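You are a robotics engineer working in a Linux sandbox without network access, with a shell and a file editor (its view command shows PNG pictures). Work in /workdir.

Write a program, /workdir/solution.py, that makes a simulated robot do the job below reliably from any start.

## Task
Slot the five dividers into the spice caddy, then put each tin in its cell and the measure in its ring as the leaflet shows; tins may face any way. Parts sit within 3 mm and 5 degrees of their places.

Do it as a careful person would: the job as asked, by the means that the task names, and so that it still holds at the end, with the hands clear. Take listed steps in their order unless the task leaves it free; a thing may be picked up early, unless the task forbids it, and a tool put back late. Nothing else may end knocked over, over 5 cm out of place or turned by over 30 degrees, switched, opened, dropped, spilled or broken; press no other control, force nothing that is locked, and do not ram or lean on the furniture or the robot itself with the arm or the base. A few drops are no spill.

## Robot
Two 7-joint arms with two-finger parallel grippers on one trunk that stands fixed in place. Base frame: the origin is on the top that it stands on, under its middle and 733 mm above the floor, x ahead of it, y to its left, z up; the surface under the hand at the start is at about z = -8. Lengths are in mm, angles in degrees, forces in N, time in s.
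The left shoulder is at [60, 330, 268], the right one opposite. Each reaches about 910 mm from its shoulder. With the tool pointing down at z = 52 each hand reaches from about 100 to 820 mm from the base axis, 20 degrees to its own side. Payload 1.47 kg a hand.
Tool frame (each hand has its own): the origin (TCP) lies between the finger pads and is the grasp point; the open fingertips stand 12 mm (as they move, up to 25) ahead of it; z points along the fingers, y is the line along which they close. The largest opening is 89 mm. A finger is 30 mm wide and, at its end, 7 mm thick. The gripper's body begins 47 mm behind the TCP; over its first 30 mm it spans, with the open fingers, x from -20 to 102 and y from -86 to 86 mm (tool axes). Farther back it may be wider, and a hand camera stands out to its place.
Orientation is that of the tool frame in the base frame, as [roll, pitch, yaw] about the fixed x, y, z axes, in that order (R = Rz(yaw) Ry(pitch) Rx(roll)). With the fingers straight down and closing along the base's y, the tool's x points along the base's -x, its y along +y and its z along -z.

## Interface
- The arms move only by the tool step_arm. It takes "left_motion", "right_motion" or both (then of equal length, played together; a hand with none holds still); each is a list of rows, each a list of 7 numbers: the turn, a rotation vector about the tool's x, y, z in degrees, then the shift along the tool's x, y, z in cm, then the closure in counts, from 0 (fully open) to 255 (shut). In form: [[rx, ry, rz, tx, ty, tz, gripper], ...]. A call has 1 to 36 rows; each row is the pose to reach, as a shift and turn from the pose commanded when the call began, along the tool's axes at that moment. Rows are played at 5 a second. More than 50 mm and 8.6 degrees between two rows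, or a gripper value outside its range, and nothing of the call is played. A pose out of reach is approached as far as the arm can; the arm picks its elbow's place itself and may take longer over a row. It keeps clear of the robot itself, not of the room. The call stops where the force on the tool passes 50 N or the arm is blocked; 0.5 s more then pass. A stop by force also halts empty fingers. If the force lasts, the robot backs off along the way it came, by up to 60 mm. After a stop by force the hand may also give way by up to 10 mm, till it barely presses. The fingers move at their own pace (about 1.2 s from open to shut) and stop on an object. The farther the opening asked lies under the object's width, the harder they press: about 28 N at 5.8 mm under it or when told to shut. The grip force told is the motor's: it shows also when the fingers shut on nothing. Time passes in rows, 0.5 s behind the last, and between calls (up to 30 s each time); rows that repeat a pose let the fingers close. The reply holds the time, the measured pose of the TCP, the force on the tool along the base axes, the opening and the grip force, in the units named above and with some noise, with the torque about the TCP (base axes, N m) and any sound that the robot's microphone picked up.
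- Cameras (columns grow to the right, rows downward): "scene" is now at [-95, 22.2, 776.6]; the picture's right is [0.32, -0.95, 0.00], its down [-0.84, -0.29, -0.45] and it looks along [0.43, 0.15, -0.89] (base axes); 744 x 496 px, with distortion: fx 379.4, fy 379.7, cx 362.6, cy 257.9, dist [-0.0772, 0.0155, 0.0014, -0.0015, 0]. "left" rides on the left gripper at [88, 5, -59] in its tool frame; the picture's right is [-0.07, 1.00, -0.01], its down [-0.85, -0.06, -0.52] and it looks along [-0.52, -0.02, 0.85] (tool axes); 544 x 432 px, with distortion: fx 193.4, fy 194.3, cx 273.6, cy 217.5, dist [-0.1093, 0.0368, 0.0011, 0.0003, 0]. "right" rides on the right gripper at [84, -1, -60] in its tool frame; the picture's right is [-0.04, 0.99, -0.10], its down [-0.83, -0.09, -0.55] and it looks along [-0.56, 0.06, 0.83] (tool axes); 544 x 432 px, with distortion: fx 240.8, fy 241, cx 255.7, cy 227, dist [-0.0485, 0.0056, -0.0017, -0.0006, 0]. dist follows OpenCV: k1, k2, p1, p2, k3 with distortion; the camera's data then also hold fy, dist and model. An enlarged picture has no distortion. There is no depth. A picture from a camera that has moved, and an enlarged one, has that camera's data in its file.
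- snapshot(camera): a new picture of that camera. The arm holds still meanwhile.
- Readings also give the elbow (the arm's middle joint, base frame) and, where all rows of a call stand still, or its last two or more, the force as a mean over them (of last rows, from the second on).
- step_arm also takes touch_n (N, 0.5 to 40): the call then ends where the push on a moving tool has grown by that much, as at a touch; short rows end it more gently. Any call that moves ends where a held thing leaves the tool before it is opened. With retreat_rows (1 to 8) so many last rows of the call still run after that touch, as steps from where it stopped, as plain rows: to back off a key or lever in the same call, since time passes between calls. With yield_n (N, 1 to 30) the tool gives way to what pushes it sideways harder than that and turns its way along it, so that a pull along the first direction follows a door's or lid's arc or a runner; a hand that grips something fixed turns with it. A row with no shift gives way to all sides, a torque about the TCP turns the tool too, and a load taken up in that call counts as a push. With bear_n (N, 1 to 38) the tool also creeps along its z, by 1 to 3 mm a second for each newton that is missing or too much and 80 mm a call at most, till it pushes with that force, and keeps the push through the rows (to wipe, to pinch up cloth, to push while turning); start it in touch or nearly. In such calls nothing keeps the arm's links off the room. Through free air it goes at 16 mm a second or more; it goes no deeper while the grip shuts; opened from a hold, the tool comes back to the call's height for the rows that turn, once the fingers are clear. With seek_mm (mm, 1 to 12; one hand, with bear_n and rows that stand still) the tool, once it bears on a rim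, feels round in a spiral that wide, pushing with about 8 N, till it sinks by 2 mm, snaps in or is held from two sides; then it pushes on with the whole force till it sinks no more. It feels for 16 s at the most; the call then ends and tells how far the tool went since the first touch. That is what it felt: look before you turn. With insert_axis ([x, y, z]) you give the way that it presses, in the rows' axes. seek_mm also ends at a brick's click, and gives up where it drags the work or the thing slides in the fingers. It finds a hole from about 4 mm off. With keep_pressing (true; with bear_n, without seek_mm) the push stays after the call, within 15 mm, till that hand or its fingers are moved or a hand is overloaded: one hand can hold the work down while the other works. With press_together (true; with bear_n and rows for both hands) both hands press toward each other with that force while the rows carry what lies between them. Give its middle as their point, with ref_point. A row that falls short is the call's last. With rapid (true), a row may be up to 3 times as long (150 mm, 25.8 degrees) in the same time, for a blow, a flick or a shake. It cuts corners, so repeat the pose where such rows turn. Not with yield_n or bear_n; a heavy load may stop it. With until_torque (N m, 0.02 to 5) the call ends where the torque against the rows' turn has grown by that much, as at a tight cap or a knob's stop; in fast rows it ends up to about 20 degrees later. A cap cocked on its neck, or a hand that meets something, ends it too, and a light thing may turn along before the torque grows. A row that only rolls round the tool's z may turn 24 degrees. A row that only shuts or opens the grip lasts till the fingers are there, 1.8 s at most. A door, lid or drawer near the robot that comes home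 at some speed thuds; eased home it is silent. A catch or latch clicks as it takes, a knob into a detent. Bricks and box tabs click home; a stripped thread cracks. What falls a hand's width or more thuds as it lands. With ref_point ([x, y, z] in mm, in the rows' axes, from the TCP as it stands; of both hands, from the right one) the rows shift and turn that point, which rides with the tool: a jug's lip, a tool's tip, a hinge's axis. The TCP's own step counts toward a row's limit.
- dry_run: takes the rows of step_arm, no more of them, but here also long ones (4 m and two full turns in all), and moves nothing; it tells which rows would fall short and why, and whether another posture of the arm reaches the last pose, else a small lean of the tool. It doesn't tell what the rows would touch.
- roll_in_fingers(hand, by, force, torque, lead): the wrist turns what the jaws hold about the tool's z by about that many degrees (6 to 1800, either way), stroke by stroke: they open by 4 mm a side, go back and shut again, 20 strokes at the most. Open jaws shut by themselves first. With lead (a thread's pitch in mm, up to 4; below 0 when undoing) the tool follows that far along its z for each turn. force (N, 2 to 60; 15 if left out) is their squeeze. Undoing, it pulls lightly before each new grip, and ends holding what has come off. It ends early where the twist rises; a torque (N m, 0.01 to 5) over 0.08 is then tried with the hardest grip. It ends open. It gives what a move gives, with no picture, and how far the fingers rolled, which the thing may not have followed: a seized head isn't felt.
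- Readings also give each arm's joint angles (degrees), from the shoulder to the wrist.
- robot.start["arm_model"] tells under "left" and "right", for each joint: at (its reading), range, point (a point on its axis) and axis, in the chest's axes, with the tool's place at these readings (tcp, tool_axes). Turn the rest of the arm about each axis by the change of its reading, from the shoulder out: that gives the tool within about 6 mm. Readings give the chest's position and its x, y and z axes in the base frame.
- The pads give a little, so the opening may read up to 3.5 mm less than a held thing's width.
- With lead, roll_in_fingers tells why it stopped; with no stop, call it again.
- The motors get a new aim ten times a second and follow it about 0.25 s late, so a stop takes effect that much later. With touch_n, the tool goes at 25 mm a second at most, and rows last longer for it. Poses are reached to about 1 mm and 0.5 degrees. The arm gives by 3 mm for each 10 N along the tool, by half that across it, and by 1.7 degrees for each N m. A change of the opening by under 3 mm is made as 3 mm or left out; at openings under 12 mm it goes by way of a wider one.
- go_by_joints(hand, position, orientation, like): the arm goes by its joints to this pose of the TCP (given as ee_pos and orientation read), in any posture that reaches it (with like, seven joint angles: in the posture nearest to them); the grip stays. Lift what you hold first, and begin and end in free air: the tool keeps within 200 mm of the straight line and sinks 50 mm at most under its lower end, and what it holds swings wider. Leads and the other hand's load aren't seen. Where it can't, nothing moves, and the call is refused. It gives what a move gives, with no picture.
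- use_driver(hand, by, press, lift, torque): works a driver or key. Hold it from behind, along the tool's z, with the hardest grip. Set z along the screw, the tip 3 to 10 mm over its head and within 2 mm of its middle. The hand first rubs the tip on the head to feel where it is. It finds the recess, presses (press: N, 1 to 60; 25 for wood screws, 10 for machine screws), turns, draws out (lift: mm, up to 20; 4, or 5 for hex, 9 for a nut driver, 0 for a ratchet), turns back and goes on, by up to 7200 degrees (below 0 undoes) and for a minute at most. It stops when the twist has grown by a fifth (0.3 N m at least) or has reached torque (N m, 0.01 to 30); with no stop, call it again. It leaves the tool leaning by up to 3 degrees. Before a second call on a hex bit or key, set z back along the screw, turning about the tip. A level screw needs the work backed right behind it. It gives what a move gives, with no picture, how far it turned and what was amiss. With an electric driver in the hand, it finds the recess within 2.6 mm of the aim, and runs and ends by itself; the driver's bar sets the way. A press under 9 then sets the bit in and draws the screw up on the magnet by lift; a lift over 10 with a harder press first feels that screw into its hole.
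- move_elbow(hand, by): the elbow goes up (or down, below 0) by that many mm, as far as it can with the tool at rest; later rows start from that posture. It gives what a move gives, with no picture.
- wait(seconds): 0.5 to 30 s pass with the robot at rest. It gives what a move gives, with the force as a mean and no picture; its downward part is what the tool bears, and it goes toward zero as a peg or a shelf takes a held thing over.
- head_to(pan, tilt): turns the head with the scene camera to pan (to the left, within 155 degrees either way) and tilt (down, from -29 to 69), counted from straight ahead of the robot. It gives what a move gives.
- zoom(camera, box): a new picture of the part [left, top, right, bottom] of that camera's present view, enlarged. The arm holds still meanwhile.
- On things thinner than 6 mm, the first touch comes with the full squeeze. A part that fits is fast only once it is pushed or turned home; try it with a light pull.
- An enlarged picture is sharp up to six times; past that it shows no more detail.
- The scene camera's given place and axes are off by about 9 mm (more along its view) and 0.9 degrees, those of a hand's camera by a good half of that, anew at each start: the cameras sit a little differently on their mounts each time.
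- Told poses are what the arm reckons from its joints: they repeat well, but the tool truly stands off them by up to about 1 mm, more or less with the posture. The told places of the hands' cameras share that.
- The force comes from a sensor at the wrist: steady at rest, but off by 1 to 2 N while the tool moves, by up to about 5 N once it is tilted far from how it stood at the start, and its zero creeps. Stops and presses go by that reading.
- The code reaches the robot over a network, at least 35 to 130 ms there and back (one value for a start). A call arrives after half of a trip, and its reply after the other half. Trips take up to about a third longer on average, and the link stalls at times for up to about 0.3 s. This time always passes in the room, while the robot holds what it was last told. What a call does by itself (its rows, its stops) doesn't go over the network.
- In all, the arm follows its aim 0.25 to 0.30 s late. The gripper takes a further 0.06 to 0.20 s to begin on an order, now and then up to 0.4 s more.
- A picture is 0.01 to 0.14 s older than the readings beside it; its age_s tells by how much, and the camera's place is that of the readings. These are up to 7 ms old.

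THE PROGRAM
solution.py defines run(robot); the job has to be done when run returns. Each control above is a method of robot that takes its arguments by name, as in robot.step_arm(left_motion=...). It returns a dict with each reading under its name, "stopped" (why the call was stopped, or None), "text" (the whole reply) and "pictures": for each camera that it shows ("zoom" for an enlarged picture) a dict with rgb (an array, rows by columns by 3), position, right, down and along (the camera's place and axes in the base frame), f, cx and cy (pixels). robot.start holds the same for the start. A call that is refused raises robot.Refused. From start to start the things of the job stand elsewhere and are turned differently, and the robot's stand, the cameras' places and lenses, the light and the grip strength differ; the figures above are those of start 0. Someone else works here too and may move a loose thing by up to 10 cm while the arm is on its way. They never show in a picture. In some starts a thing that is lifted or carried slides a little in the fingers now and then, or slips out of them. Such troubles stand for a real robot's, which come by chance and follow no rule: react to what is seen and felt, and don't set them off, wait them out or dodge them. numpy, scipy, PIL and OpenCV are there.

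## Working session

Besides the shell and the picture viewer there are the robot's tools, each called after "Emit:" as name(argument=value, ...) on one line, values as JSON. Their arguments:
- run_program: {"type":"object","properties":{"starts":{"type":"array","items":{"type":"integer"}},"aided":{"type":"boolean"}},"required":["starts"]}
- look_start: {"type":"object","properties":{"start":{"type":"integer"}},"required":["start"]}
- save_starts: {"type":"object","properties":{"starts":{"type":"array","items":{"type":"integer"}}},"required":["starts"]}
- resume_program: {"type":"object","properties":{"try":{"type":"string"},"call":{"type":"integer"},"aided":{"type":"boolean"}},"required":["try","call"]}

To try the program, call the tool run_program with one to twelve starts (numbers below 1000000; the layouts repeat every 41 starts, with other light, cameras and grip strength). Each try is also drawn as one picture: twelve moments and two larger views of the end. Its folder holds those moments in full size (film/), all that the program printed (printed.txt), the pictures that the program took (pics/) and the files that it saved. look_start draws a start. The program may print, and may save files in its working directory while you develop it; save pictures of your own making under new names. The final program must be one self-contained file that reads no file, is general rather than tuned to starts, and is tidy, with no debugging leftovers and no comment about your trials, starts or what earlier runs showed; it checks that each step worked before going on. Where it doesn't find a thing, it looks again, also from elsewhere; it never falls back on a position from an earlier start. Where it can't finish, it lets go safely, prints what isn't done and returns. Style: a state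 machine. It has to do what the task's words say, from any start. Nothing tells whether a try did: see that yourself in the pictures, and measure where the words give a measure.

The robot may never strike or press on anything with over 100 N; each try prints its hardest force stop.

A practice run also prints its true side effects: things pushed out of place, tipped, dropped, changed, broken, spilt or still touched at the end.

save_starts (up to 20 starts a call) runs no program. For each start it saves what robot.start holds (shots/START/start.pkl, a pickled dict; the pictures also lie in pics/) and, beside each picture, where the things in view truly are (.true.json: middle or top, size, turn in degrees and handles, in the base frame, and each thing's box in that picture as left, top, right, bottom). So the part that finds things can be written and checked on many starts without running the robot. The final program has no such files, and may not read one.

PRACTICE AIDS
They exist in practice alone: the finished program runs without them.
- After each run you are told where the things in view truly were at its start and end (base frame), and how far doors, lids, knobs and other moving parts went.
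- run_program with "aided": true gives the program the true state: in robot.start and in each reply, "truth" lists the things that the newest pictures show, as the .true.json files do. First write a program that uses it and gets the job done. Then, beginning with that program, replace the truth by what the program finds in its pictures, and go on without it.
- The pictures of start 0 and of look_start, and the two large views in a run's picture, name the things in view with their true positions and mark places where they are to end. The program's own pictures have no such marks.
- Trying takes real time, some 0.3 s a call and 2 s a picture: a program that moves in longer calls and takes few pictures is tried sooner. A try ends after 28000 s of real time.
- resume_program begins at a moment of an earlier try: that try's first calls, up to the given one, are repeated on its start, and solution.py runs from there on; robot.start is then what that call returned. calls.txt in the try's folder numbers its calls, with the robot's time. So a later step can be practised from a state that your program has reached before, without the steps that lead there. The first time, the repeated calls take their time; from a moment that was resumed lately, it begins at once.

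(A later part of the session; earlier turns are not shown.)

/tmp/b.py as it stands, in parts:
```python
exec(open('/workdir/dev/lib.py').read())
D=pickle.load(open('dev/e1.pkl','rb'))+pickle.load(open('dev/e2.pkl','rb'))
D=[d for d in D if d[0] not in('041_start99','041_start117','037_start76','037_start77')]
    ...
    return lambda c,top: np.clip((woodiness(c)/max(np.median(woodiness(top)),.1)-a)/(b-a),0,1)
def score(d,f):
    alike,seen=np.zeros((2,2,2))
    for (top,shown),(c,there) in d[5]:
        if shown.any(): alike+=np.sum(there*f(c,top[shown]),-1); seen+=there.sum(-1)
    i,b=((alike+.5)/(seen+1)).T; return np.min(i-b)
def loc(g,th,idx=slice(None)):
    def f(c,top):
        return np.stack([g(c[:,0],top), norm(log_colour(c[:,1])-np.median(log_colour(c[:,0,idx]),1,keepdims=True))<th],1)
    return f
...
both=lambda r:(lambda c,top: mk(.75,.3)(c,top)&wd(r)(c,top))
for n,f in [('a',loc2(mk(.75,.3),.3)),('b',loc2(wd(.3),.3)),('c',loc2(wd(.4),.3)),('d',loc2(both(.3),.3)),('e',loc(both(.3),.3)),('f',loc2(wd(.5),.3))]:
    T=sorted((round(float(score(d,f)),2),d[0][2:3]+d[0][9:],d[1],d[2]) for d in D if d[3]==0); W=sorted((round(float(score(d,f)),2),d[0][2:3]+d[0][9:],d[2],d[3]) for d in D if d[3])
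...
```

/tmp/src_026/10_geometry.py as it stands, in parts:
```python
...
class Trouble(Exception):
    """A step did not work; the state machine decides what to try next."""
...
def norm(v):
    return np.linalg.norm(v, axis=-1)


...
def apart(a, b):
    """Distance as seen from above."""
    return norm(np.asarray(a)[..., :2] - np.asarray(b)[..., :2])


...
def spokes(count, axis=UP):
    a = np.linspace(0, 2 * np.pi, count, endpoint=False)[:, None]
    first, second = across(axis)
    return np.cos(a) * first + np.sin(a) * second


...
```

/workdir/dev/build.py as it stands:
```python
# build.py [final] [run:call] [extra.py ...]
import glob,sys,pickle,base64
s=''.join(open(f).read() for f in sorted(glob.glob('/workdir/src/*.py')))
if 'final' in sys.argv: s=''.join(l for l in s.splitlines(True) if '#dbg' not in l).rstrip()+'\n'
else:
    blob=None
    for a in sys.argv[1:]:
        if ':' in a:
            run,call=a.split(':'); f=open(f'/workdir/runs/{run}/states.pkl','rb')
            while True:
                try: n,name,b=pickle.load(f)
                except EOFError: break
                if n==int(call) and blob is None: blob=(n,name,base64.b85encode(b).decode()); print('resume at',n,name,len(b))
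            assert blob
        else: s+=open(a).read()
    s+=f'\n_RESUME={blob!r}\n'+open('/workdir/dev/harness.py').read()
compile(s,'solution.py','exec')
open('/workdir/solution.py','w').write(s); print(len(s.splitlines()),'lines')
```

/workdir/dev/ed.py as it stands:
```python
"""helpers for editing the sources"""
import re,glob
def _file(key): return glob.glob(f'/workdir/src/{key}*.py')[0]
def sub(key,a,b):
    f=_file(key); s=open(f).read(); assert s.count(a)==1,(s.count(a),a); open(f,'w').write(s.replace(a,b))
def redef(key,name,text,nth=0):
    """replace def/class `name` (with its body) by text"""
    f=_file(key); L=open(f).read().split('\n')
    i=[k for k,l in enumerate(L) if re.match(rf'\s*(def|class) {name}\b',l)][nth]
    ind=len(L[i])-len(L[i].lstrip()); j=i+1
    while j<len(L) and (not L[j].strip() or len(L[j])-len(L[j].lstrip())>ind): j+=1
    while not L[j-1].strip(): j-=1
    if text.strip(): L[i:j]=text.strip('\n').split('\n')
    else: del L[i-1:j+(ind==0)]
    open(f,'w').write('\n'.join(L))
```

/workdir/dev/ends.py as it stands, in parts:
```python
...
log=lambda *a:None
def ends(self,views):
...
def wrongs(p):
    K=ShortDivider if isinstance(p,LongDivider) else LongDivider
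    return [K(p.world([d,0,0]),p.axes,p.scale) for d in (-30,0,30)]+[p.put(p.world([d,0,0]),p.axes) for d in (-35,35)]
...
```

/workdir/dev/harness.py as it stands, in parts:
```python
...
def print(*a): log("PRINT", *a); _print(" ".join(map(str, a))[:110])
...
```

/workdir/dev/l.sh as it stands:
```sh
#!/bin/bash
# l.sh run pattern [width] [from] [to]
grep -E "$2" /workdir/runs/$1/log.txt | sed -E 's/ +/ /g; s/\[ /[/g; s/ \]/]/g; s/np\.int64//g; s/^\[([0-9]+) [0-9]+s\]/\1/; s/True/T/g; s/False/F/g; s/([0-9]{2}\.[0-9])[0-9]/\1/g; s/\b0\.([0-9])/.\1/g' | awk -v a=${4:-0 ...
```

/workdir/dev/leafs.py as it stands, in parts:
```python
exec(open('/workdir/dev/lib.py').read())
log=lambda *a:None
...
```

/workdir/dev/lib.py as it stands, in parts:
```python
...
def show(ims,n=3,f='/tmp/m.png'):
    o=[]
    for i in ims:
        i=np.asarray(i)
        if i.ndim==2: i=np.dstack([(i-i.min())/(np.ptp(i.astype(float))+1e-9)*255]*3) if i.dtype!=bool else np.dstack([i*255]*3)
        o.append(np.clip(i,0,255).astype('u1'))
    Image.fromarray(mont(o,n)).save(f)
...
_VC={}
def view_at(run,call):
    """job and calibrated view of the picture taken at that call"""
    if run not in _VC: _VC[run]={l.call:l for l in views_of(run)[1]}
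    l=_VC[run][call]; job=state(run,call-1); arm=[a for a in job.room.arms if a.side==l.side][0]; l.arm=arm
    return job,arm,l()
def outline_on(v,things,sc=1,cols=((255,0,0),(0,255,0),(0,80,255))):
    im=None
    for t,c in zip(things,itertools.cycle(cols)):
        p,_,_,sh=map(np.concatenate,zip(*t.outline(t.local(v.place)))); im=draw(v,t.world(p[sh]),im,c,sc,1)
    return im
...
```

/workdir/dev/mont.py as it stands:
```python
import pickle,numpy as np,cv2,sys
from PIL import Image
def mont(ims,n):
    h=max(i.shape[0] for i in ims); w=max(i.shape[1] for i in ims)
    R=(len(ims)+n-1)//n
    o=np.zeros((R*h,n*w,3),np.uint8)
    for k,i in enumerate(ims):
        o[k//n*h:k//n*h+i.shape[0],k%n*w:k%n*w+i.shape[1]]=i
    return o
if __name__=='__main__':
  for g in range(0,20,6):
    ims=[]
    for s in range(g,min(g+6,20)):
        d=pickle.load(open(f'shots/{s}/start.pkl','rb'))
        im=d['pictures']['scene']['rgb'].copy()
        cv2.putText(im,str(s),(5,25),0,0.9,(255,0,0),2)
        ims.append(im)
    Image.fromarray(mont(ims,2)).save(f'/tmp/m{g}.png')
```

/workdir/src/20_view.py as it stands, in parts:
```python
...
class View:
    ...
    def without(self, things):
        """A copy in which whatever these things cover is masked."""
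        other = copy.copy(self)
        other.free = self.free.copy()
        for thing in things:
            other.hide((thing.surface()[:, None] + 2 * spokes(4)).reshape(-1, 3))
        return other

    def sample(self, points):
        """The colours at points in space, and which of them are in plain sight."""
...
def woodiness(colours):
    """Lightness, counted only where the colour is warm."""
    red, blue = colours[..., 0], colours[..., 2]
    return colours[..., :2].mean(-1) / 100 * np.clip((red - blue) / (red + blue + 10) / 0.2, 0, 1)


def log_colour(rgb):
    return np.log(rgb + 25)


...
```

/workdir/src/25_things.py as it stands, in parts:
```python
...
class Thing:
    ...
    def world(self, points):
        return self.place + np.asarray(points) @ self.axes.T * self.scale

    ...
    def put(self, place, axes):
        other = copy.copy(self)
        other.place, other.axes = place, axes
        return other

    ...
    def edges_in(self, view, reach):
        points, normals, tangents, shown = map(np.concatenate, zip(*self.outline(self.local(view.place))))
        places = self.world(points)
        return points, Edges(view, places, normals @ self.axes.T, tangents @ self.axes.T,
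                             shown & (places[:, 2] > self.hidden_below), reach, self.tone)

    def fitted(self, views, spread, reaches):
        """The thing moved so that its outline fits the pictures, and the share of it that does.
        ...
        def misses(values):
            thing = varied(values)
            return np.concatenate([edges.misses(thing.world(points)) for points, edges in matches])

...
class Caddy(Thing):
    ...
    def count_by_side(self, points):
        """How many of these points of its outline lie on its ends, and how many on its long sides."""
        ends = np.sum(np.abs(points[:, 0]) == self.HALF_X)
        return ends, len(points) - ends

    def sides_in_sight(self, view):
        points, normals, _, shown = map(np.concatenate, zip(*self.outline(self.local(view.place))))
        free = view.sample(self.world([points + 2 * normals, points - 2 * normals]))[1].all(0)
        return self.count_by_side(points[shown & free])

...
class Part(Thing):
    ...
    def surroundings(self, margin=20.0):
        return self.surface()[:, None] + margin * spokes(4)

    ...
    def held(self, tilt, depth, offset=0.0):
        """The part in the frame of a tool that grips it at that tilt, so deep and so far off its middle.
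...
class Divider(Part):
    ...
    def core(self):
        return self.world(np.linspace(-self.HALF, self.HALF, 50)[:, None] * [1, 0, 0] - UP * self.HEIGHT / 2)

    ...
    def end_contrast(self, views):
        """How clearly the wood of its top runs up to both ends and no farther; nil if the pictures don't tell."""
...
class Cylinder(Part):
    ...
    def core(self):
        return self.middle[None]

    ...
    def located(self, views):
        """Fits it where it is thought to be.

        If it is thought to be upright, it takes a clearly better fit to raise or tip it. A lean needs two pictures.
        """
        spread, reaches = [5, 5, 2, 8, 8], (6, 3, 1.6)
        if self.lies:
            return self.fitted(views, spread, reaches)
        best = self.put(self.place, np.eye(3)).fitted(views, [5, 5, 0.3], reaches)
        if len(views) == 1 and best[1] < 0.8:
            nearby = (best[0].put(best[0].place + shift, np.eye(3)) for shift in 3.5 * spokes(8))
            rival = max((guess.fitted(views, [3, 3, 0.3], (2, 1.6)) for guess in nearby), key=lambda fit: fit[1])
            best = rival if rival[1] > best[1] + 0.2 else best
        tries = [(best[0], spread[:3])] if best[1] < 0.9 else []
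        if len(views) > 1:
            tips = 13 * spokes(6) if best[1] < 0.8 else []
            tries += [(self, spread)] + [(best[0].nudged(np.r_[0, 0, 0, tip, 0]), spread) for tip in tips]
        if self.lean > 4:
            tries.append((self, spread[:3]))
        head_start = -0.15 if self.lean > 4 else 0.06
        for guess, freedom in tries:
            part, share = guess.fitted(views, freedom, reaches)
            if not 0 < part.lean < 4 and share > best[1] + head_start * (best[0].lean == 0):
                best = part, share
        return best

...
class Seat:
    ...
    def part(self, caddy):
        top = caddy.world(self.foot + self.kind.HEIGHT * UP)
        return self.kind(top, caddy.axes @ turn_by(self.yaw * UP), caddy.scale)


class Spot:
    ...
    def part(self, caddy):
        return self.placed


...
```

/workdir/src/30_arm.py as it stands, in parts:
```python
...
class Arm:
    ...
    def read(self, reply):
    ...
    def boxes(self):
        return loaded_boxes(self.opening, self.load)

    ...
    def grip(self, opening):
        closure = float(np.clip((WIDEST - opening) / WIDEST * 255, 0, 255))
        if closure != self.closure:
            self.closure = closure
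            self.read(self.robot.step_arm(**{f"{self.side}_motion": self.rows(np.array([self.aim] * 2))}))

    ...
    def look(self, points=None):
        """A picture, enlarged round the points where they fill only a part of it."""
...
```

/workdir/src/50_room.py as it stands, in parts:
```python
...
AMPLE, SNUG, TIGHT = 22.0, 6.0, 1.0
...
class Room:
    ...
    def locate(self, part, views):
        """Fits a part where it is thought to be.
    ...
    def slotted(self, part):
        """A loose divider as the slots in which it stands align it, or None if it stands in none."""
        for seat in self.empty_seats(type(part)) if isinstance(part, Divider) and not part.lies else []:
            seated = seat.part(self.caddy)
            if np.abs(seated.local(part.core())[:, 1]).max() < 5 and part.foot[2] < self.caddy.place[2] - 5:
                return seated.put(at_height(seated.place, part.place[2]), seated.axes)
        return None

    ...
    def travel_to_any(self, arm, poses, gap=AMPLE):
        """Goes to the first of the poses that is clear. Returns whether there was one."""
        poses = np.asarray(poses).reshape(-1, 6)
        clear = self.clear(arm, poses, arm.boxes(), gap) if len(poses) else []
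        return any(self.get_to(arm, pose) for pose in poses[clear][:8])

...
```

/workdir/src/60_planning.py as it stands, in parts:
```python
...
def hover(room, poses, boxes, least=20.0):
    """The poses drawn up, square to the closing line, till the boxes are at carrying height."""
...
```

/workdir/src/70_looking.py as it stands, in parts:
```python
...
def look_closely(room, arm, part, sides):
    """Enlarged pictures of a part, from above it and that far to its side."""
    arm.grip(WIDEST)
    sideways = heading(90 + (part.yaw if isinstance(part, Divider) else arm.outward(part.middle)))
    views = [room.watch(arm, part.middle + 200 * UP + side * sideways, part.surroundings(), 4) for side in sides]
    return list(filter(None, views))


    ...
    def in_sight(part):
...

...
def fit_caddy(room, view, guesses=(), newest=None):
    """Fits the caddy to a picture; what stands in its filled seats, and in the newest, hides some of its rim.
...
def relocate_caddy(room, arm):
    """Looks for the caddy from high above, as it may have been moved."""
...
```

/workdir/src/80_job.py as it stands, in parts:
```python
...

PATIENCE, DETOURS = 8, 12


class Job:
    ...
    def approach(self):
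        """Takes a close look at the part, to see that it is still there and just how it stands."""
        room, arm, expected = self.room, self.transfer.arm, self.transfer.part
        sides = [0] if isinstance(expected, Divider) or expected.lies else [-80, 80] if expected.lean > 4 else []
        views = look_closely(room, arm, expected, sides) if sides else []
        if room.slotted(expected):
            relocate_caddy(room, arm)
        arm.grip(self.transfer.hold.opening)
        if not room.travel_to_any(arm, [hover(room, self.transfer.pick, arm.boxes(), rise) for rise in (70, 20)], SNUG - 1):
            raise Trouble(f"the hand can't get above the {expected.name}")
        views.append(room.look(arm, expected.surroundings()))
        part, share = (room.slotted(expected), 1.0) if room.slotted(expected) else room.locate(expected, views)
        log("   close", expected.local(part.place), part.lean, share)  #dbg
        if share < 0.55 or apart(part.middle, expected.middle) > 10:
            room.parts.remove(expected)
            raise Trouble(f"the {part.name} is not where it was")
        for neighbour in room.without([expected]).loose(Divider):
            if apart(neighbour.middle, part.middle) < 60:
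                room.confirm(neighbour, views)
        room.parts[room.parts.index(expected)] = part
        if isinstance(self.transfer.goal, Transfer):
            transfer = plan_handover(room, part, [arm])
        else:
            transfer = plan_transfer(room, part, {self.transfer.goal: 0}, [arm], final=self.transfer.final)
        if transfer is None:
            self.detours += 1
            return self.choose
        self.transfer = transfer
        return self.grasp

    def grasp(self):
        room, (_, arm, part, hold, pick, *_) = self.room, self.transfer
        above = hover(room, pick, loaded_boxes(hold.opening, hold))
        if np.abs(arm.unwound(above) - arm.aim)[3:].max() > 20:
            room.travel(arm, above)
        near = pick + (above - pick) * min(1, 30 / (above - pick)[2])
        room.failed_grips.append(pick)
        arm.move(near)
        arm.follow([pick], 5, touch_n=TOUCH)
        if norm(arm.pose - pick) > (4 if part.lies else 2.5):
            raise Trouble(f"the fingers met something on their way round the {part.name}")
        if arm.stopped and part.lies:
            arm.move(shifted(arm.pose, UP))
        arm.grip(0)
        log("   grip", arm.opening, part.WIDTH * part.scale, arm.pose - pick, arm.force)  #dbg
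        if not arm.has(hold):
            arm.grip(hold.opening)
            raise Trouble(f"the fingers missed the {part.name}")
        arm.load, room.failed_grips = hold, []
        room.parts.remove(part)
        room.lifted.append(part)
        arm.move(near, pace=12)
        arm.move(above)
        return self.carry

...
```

```bash
cd /workdir && dev/l.sh 045_start176 "caddy|TROUB|PLAN|CHECK|scanned" 130 830 980; cat > /tmp/a.py <<'E'
exec(open('/workdir/dev/lib.py').read())
ims=[]
job,arm,v=view_at('044_start168',541); t=job.transfer.part; s,sh_=job.room.locate(t,[v]); print(t.lean,t.middle,s.middle,s.lean,sh_); ims.append(outline_on(v,[t,s]))
for run,c in (('044_start168',563),('045_start179',559)):
    job,arm,v=view_at(run,c); t=job.transfer.goal.part(job.room.caddy); ims.append(outline_on(v,[t]))
job,arm,v=view_at('045_start179',241); v0=view_at('045_start179',[c for c in _VC['045_start179'] if c<241][-1])[2]; t=job.transfer.part; s,sh_=job.room.locate(t,[v0,v]); print(sh_,s.end_contrast([v0,v])); ims+= [outline_on(v0,[t,s]),outline_on(v,[t,s])]
job,arm,v=view_at('045_start176',830); v=v.without([s.part(job.room.caddy) for s in job.room.seats if issubclass(s.kind,Cylinder) and (s.filled or s is job.transfer.goal)]); ims.append(outline_on(v,[job.room.caddy]))
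c=job.room.caddy; p,e=c.edges_in(v,1.5); print(c.count_by_side(p[e.found][np.abs(e.misses(c.world(p)))<1]),c.sides_in_sight(v),e.in_sight.sum())
show(ims)
E
python3 /tmp/a.py
```

```text
830 caddy [.41 -.05 .07] -.04 0 (0,)
830 TROUBLE the caddy is not where it was
835 caddy [-.49 -.56 -.01] -.22 0 (12,)
838 caddy [.31 -.34 0.] -.06 0 (12,)
841 caddy [-.58 -.35 .23] .0 21 (12,)
851 scanned [647.5 88. -178.0] 3 [0, 0, 0, 1]
860 scanned [511.1 267.9 -178.0] 3 [0, 0, 0, 1]
871 scanned [629.7 -401.6 -178.0] 3 [0, 0, 0, 1]
906 scanned [649.2 -52.8 -178.0] 3 [0, 0, 1, 1]
911 PLAN tin tin 4 of row 3 left 1.69 T [610.7 33.3 -104. -37.5 0. -0.] [609.8 32.6 -103.1 -37.2 0. -0.]
925 caddy [.85 -.08 -.13] -.02 18 (0,)
938 caddy [-.36 .21 -.04] -.07 93 (0,)
939 CHECK tin 4 of row 3 [.22 .73 -0.] .0 1.0 [1.05 .4 0.]
939 PLAN measure measure right 5.03 T [773.3 -294.8 -127.3 37.5 12. -0.] [602.1 90.0 -114.7 97.6 12. -0.]
956 caddy [.29 2.29 -1.9] -.13 57 (0,)
968 caddy [.1 -.37 -.21] -.01 56 (0,)
969 CHECK measure [-.32 .41 -.04] .0 .98 [.71 .08 0.]
973 caddy [.1 -.37 -1.01] .03 75 (0,)
974 CHECK tin 1 of row 1 [-.51 -.24 .19] .0 1.0 [.71 .08 0.]
977 caddy [-.64 .11 .11] -.05 68 (0,)
978 CHECK tin 2 of row 1 [-1.15 -.86 .11] .0 1.0 [.71 .08 0.]
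0.0 [ 464.2   399.66 -141.15] [ 456.6   398.57 -146.5 ] 0.0 0.6571428571428571
0.5081196581196581 0.3504273504273504
(np.int64(7), np.int64(19)) (np.int64(7), np.int64(20)) 26
```

View /tmp/m.png

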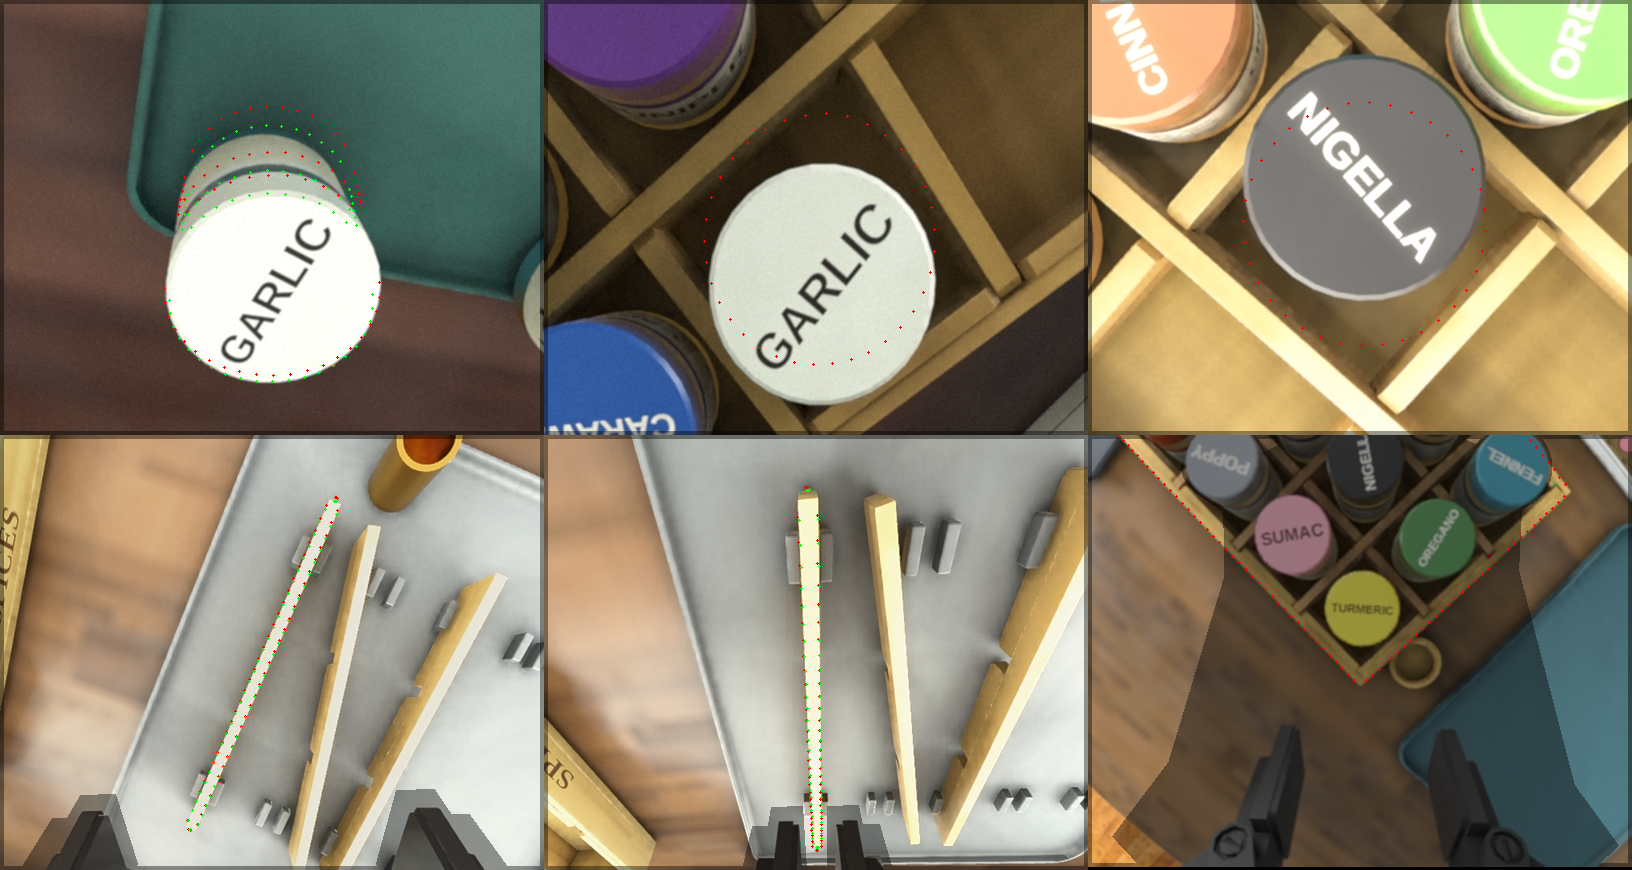

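```bash
cd /workdir && sed -n 1,62p src/20_view.py; grep -n "def look\b" -A16 src/50_room.py;  grep -n "def overlook" -A26 src/50_room.py; grep -n "def leaning_guesses" -A14 src/40_finding.py
```

```text
# ---------------------------------------------------------------- pictures

class View:
    """A picture, with the camera that took it and the part of it that the hand leaves free."""

    def __init__(self, picture, mount=None, tint=1.0):
        self.rgb, self.tint = np.asarray(picture["rgb"], np.float32), tint
        self.told_place = np.array(picture["position"], float)
        told = np.array([picture["right"], picture["down"], picture["along"]], float).T
        self.told_axes = Rotation.from_matrix(told).as_matrix()
        self.focal = np.array([picture["f"], picture.get("fy", picture["f"])], float)
        self.centre = np.array([picture["cx"], picture["cy"]], float)
        self.distortion = np.array(picture.get("dist", np.zeros(5)), float)
        self.free = np.zeros(self.rgb.shape[:2], np.uint8)
        self.free[4:-4, 4:-4] = 1
        self.remount(np.zeros(6) if mount is None else mount)

    def remount(self, mount):
        """Corrects the told camera by a shift and a turn in its own axes."""
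        self.mount = mount
        self.place = self.told_place + self.told_axes @ mount[:3]
        self.axes = self.told_axes @ turn_by(mount[3:])

    def project(self, points):
        local = (np.asarray(points) - self.place) @ self.axes
        depth = np.maximum(local[..., 2], 1e-3)
        x, y = local[..., 0] / depth, local[..., 1] / depth
        shrink = np.minimum(1.0, 3.0 / np.maximum(np.hypot(x, y), 1e-9))
        x, y = x * shrink, y * shrink
        k1, k2, p1, p2, k3 = self.distortion
        r = x * x + y * y
        radial = 1 + r * (k1 + r * (k2 + r * k3))
        bent = [x * radial + 2 * p1 * x * y + p2 * (r + 2 * x * x),
                y * radial + 2 * p2 * x * y + p1 * (r + 2 * y * y)]
        return np.stack(bent, -1) * self.focal + self.centre

    def hide(self, corners):
        hull = cv2.convexHull(np.round(self.project(corners)).astype(np.int32))
        cv2.fillConvexPoly(self.free, hull, 0)

    def without(self, things):
        """A copy in which whatever these things cover is masked."""
        other = copy.copy(self)
        other.free = self.free.copy()
        for thing in things:
            other.hide((thing.surface()[:, None] + 2 * spokes(4)).reshape(-1, 3))
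        return other

    def sample(self, points):
        """The colours at points in space, and which of them are in plain sight."""
        pixels = self.project(points).astype(np.float32)
        shape = pixels.shape[:-1]
        pixels = pixels.reshape(shape[0], -1, 2)
        colours = cv2.remap(self.rgb, pixels, None, cv2.INTER_LINEAR, borderMode=cv2.BORDER_REPLICATE)
        seen = cv2.remap(self.free, pixels, None, cv2.INTER_NEAREST)
        return colours.reshape(*shape, 3), seen.reshape(shape) > 0

    def grain(self, point):
        """What a pixel spans at that point."""
        return max((point - self.place) @ self.axes[:, 2], 1.0) / self.focal[0]


296:    def look(self, arm, points=None):
297-        """A picture in which whatever the robot's stand covers is masked."""
298-        arm.rest()
299-        view = arm.look(points)
300-        for post in self.stand[:2]:
301-            for rings in np.array_split(post, 7):
302-                if np.min((rings - view.place) @ view.axes[:, 2]) > 20:
303-                    view.hide(rings - (rings - rings.mean(0)) * [0.25, 0.25, -0.4])
304-        return view
305-
306-    def nearest_arm(self, point):
307-        return min(self.arms, key=lambda arm: apart(arm.kinematics.shoulder, point))
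308-
309-
277:    def overlook(self, arm, point, yaw, height):
278-        """Takes the arm's camera over a point of the caddy, with about that yaw, so that it sees it and the rim."""
279-        def merit(view):
280-            rim = min(16, *self.caddy.sides_in_sight(view.without(self.seated(Cylinder))))
281-            return 15 * rim + (0 if arm.load else 400 * view.sample(point + 35 * spokes(8))[1].mean())
282-
283-        inner = np.array([Caddy.HALF_X - 35, Caddy.HALF_Y - 35, 0])
284-        place = self.caddy.world(np.clip(self.caddy.local(point), -inner, inner)) + height * UP
285-        inward = -heading(arm.outward(place))
286-        ways = np.array(list(itertools.product((0, 40, -40, 90, -90, 150, 220), (0, 50, 110, 180),
287-                                               (0, 30, -30, 70, -70, 120, -120), (0, -15, 15, 30))))
288-        poses = np.array([arm.camera_pose(place + back * inward + rise * UP, yaw + turn, 20 + tilt)
289-                          for back, rise, turn, tilt in ways])
290-        clear, costs = self.clear(arm, poses, arm.boxes()), np.abs(ways) @ [1, 1, 1, 1.5]
291-        best = [i for i in np.argsort(costs) if clear[i]][:60]
292-        costs[best] -= [merit(view) for view in arm.previews(poses[best])]
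293-        if not self.travel_to_any(arm, poses[best][np.argsort(costs[best])]):
294-            raise Trouble(f"the {arm.side} hand can't get a view of the caddy")
295-
296-    def look(self, arm, points=None):
297-        """A picture in which whatever the robot's stand covers is masked."""
298-        arm.rest()
299-        view = arm.look(points)
300-        for post in self.stand[:2]:
301-            for rings in np.array_split(post, 7):
302-                if np.min((rings - view.place) @ view.axes[:, 2]) > 20:
303-                    view.hide(rings - (rings - rings.mean(0)) * [0.25, 0.25, -0.4])
140:def leaning_guesses(kind, views, ground, half, caddy):
141-    """For each cell in sight, the ways in which a cylinder might lean on its walls."""
142-    def leaning(cell, yaw):
143-        axes = turn_by(50 * heading(yaw + 90))
144-        return kind(cell + 8 * heading(yaw) + 6 * UP + axes[:, 2] * kind.HEIGHT * caddy.scale / 2, axes, caddy.scale)
145-
146-    cells = caddy.world(caddy.CELLS)
147-    cells = cells[(apart(cells, ground) < half) & np.any([view.sample(cells)[1] for view in views], 0)]
148-    return [[leaning(cell, yaw) for yaw in caddy.yaw + np.arange(0, 360, 15)] for cell in cells]
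149-
150-
151-def lying_guesses(kind, views, ground, half, caddy):
152-    """For each blot in the colour of a cylinder's wall, the ways in which one might lie there."""
153-    patch = Patch(ground + (0.8 * kind.WIDTH + 2) * UP, half, 2)
154-    wall = blend(views, patch.points, kind.wall_tone)[0]
```

```bash
cd /workdir && cat > /tmp/a.py <<'E'
exec(open('/workdir/dev/lib.py').read())
R=np.linspace(0,3,61)
for d in sorted(glob.glob('runs/0[34]*/rec.pkl'))+sorted(glob.glob('shots/*/start.pkl')):
    s=pickle.load(open(d,'rb')); s=s if isinstance(s,dict) else s[2]
    for k in('left','right'):
        if k not in s['pictures']: continue
        p=s['pictures'][k]; k1,k2,_,_,k3=p['dist']; b=R*(1+R**2*(k1+R**2*(k2+R**2*k3)))
        if (np.diff(b)<0).any(): print(d[:20],k,p['f'],p['dist'][:2],'peak',R[np.argmax(np.diff(b)<0)].round(2),(b[np.argmax(np.diff(b)<0)]*p['f']).round(),'min after',(b[np.argmax(np.diff(b)<0):].min()*p['f']).round())
E
python3 /tmp/a.py | sort -k11 -n | awk '{print}' | head -30; python3 /tmp/a.py | wc -l
```

```text
runs/045_start176/re left 286.0 [-0.07 -0.01] peak 1.75 358.0 min after -235.0
runs/041_start80/rec right 223.8 [-0.05  0.  ] peak 2.8 403.0 min after 400.0
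shots/11/start.pkl right 235.2 [-0.04 -0.  ] peak 2.65 420.0 min after 407.0
shots/19/start.pkl left 220.5 [-0.06  0.  ] peak 2.85 385.0 min after 383.0
shots/22/start.pkl left 253.1 [-0.07  0.  ] peak 2.45 392.0 min after 368.0
shots/23/start.pkl right 238.4 [-0.05  0.  ] peak 2.85 431.0 min after 430.0
shots/24/start.pkl right 219.4 [-0.04  0.  ] peak 2.75 401.0 min after 396.0
shots/4/start.pkl left 222.3 [-0.05 -0.  ] peak 2.4 369.0 min after 328.0
shots/44/start.pkl left 242.5 [-0.05 -0.  ] peak 2.25 383.0 min after 291.0
runs/045_start183/re right 252.7 [-0.04 -0.01] peak 1.95 362.0 min after 26.0
runs/037_start77/rec left 268.3 [-0.05 -0.01] peak 1.95 371.0 min after 38.0
runs/042_start123/re right 249.1 [-0.04 -0.01] peak 2.0 364.0 min after 69.0
12
```

```bash
cd /workdir && cat > /tmp/e.py <<'E'
exec(open('/workdir/dev/ed.py').read())
sub('20','''        self.free = np.zeros(self.rgb.shape[:2], np.uint8)
''','''        radii = np.linspace(0, 3, 61)
        self.widest = radii[np.argmax(np.diff(radii * self.stretch(radii ** 2), append=-np.inf) < 0)]
        self.free = np.zeros(self.rgb.shape[:2], np.uint8)
''')
redef('20','project','''    def stretch(self, square):
        k1, k2, _, _, k3 = self.distortion
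        return 1 + square * (k1 + square * (k2 + square * k3))

    def project(self, points):
        """Their pixels. Far outside the picture, where the lens model would fold back, it is held."""
        local = (np.asarray(points) - self.place) @ self.axes
        depth = np.maximum(local[..., 2], 1e-3)
        x, y = local[..., 0] / depth, local[..., 1] / depth
        shrink = np.minimum(1.0, 3.0 / np.maximum(np.hypot(x, y), 1e-9))
        x, y = x * shrink, y * shrink
        p1, p2 = self.distortion[2:4]
        r = x * x + y * y
        radial = self.stretch(np.minimum(r, self.widest ** 2))
        bent = [x * radial + 2 * p1 * x * y + p2 * (r + 2 * x * x),
                y * radial + 2 * p2 * x * y + p1 * (r + 2 * y * y)]
        return np.stack(bent, -1) * self.focal + self.centre
''')
sub('25','''            nearby = (best[0].put(best[0].place + shift, np.eye(3)) for shift in 3.5 * spokes(8))
''','''            shifts = np.r_[3.3 * spokes(7), 6.6 * spokes(13), 9.9 * spokes(18)]
            nearby = (self.put(self.place + shift, np.eye(3)) for shift in shifts)
''')
s=open(_file('80')).read()
a=s.index('        sides = [0] if isinstance(expected, Divider)'); b=s.index('        if share < 0.55 or apart(part.middle, expected.middle) > 10')
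s=s[:a]+'''        sides = [0] if isinstance(expected, Divider) or expected.lies else ASIDE if expected.lean > 4 else []
        part, share, views = self.close_in(sides)
        if 0.3 < share < 0.8 and sides != ASIDE and not expected.lies:
            part, share, views = max((part, share, views), self.close_in(ASIDE), key=lambda look: look[1])
'''+s[b:]
s=s.replace('''    def grasp(self):
''','''    def close_in(self, sides):
        """Looks at the part from these sides, then from above its grip. Returns the fit, its share and the views."""
        room, (_, arm, expected, hold, pick, *_) = self.room, self.transfer
        views = look_closely(room, arm, expected, sides) if sides else []
        if room.slotted(expected):
            relocate_caddy(room, arm)
        arm.grip(hold.opening)
        if not room.travel_to_any(arm, [hover(room, pick, arm.boxes(), rise) for rise in (70, 20)], SNUG - 1):
            raise Trouble(f"the hand can't get above the {expected.name}")
        views.append(room.look(arm, expected.surroundings()))
        part, share = (room.slotted(expected), 1.0) if room.slotted(expected) else room.locate(expected, views)
        log("   close", expected.local(part.place), part.lean, share)  #dbg
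        return part, share, views

    def grasp(self):
''').replace('''PATIENCE, DETOURS = 8, 12
''','''PATIENCE, DETOURS = 8, 12
ASIDE = [-80, 80]
''')
open(_file('80'),'w').write(s)
E
python3 /tmp/e.py; echo "View.widest=3.0" >> dev/lib.py; cat > /tmp/c.py <<'E'
exec(open('/workdir/dev/ends.py').read().split("if __name__")[0])
run='045_start179'; job,arm,v=view_at(run,241); V=[view_at(run,[c for c in _VC[run] if c<241][-1])[2],v]; p=job.transfer.part; D=[]
for i,q in enumerate([p]+wrongs(p)):
    q.tone=warm_lightness
    q,s=q.fitted(V,[8,4,1.5,0,0.5,3],(6,4,3))
    steps = np.multiply.outer([1, -1], q.HALF + np.outer([-1, 1], np.linspace(7, 20, 6)))
    D.append((run,'A',241,i,s,[(v.sample(q.core()+q.place-q.middle),v.sample(q.world(steps[...,None]*[1,0,0]))) for v in V]))
pickle.dump(D,open('dev/e3.pkl','wb'))
for (top,sh_),(c,th) in D[0][5]: print(np.median(top[sh_],0),np.median(c,2).round().tolist(),th.sum(-1).tolist())
for run,c in (('044_start168',563),('045_start179',559)):
    job,arm,v=view_at(run,c); t=job.transfer.goal.part(job.room.caddy); t0=time.time(); s,sh_=job.room.locate(t,[v]); print(t.local(s.place),sh_,time.time()-t0)
job,arm,v=view_at('045_start176',830); log=print; print(fit_caddy(job.room,v,newest=job.transfer.goal))
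E
python3 /tmp/c.py; python3 - <<'E'
s=open('/tmp/b.py').read().replace("+pickle.load(open('dev/e2.pkl','rb'))","+pickle.load(open('dev/e2.pkl','rb'))+pickle.load(open('dev/e3.pkl','rb'))")
i=s.index("for n,f in [('a'")
j=s.index(":\n",i)
s=s[:i]+"""def gr(a,b,orr):
    def f(c,top):
        w=np.median(top,0); d=np.minimum(norm(log_colour(c[:,1])-log_colour(np.median(c[:,0],1,keepdims=True))),norm(log_colour(c[:,1])-log_colour(w)))
        return np.stack([(woodiness(c[:,0])>.37*woodiness(w))|(norm(log_colour(c[:,0])-log_colour(w))<orr), np.clip((b-d)/(b-a),0,1)],1)
    return f
for n,f in [(a,gr(*a)) for a in ((.29,.3,0),(.05,.3,0),(.05,.25,0),(.05,.2,0),(.1,.2,0),(.05,.25,.1))]"""+s[j:]
open('/tmp/b.py','w').write(s)
E
python3 /tmp/b.py
```

```text
[231.49 229.09 215.26] [[[231.0, 228.0, 215.0], [226.0, 228.0, 220.0]], [[232.0, 229.0, 217.0], [189.0, 194.0, 189.0]]] [[6, 6], [6, 6]]
[248.27 246.31 217.46] [[[248.0, 246.0, 208.0], [136.0, 138.0, 132.0]], [[248.0, 246.0, 208.0], [173.0, 177.0, 171.0]]] [[6, 6], [6, 2]]
[-6.75  4.49 -0.  ] 1.0 0.8200163841247559
[ 6.31  5.7  -0.15] 0.8611111111111112 0.8817121982574463
   caddy [ 0.23 -0.04  0.2 ] -0.09569048980074513 72 (0,)
True
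(0.29, 0.3, 0) 312 [0.4, 0.68, 0.68, 0.69, 0.71, 0.72, 0.83, 0.83, 0.83, 0.83, 0.85, 0.85] [('5179', 'A', 241), ('5176', 'A', 262), ('5179', 'A', 328), ('4169', 'A', 165)] W [0.19, 0.21, 0.26, 0.26, 0.31, 0.37] ('198', 96, 3)
(0.05, 0.3, 0) 312 [0.46, 0.68, 0.69, 0.71, 0.82, 0.83, 0.83, 0.83, 0.83, 0.85, 0.85, 0.85] [('5179', 'A', 241), ('5176', 'A', 262), ('4169', 'A', 165), ('359', 'A', 192)] W [0.39, 0.4, 0.41, 0.41, 0.55, 0.58] ('2158', 279, 3)
(0.05, 0.25, 0) 312 [0.46, 0.68, 0.69, 0.71, 0.83, 0.83, 0.83, 0.83, 0.84, 0.85, 0.85, 0.85] [('5179', 'A', 241), ('5176', 'A', 262), ('4169', 'A', 165), ('359', 'A', 192)] W [0.5, 0.5, 0.5, 0.51, 0.66, 0.73] ('2158', 279, 3)
(0.05, 0.2, 0) 312 [0.46, 0.68, 0.69, 0.71, 0.83, 0.83, 0.83, 0.83, 0.85, 0.85, 0.85, 0.85] [('5179', 'A', 241), ('5176', 'A', 262), ('4169', 'A', 165), ('359', 'A', 192)] W [0.63, 0.64, 0.67, 0.68, 0.72, 0.77] ('2158', 279, 3)
(0.1, 0.2, 0) 312 [0.46, 0.68, 0.69, 0.71, 0.83, 0.83, 0.83, 0.83, 0.85, 0.85, 0.85, 0.85] [('5179', 'A', 241), ('5176', 'A', 262), ('4169', 'A', 165), ('359', 'A', 192)] W [0.57, 0.57, 0.57, 0.58, 0.68, 0.77] ('2158', 279, 3)
(0.05, 0.25, 0.1) 312 [0.46, 0.68, 0.69, 0.83, 0.83, 0.83, 0.84, 0.85, 0.85, 0.85, 0.85, 0.85] [('5179', 'A', 241), ('5176', 'A', 262), ('4169', 'A', 165), ('355', 'A', 155)] W [0.5, 0.5, 0.5, 0.51, 0.66, 0.73] ('2158', 279, 3)
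```

```bash
cd /workdir && python3 - <<'E'
s=open('/tmp/b.py').read()
a=s.index("def score"); b=s.index("def loc(")
s=s[:a]+"""def score(d,f):
    C=[np.zeros(2)]
    for (top,shown),(c,there) in d[5]:
        if shown.any(): i,b=((np.sum(there*f(c,top[shown]),-1)+.5)/(there.sum(-1)+1)).T; C.append(i-b)
    return np.max(C,0).min()
"""+s[b:]
s=s.replace(",(.05,.3,0),(.05,.25,0),(.05,.2,0),(.1,.2,0),(.05,.25,.1)",",(.2,.3,0),(.29,.3,.1)")
open('/tmp/b2.py','w').write(s)
E
python3 /tmp/b2.py
```

```text
(0.29, 0.3, 0) 312 [0.68, 0.68, 0.71, 0.71, 0.76, 0.83, 0.83, 0.83, 0.83, 0.83, 0.83, 0.83] [('4169', 'A', 165), ('5176', 'A', 262), ('359', 'A', 192), ('5179', 'A', 202)] W [0.57, 0.57, 0.57, 0.71, 0.71, 0.76] ('1118', 94, 1)
(0.2, 0.3, 0) 312 [0.68, 0.68, 0.71, 0.73, 0.76, 0.83, 0.83, 0.83, 0.83, 0.83, 0.83, 0.83] [('4169', 'A', 165), ('5176', 'A', 262), ('359', 'A', 192), ('5179', 'A', 202)] W [0.57, 0.71, 0.71, 0.75, 0.77, 0.85] ('1118', 94, 1)
(0.29, 0.3, 0.1) 312 [0.68, 0.68, 0.71, 0.76, 0.83, 0.83, 0.83, 0.83, 0.83, 0.83, 0.83, 0.85] [('4169', 'A', 165), ('5176', 'A', 262), ('5179', 'A', 202), ('5179', 'A', 241)] W [0.57, 0.57, 0.57, 0.71, 0.71, 0.76] ('1118', 94, 1)
```

```bash
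cd /workdir && python3 dev/build.py
```

```text
2561 lines
```

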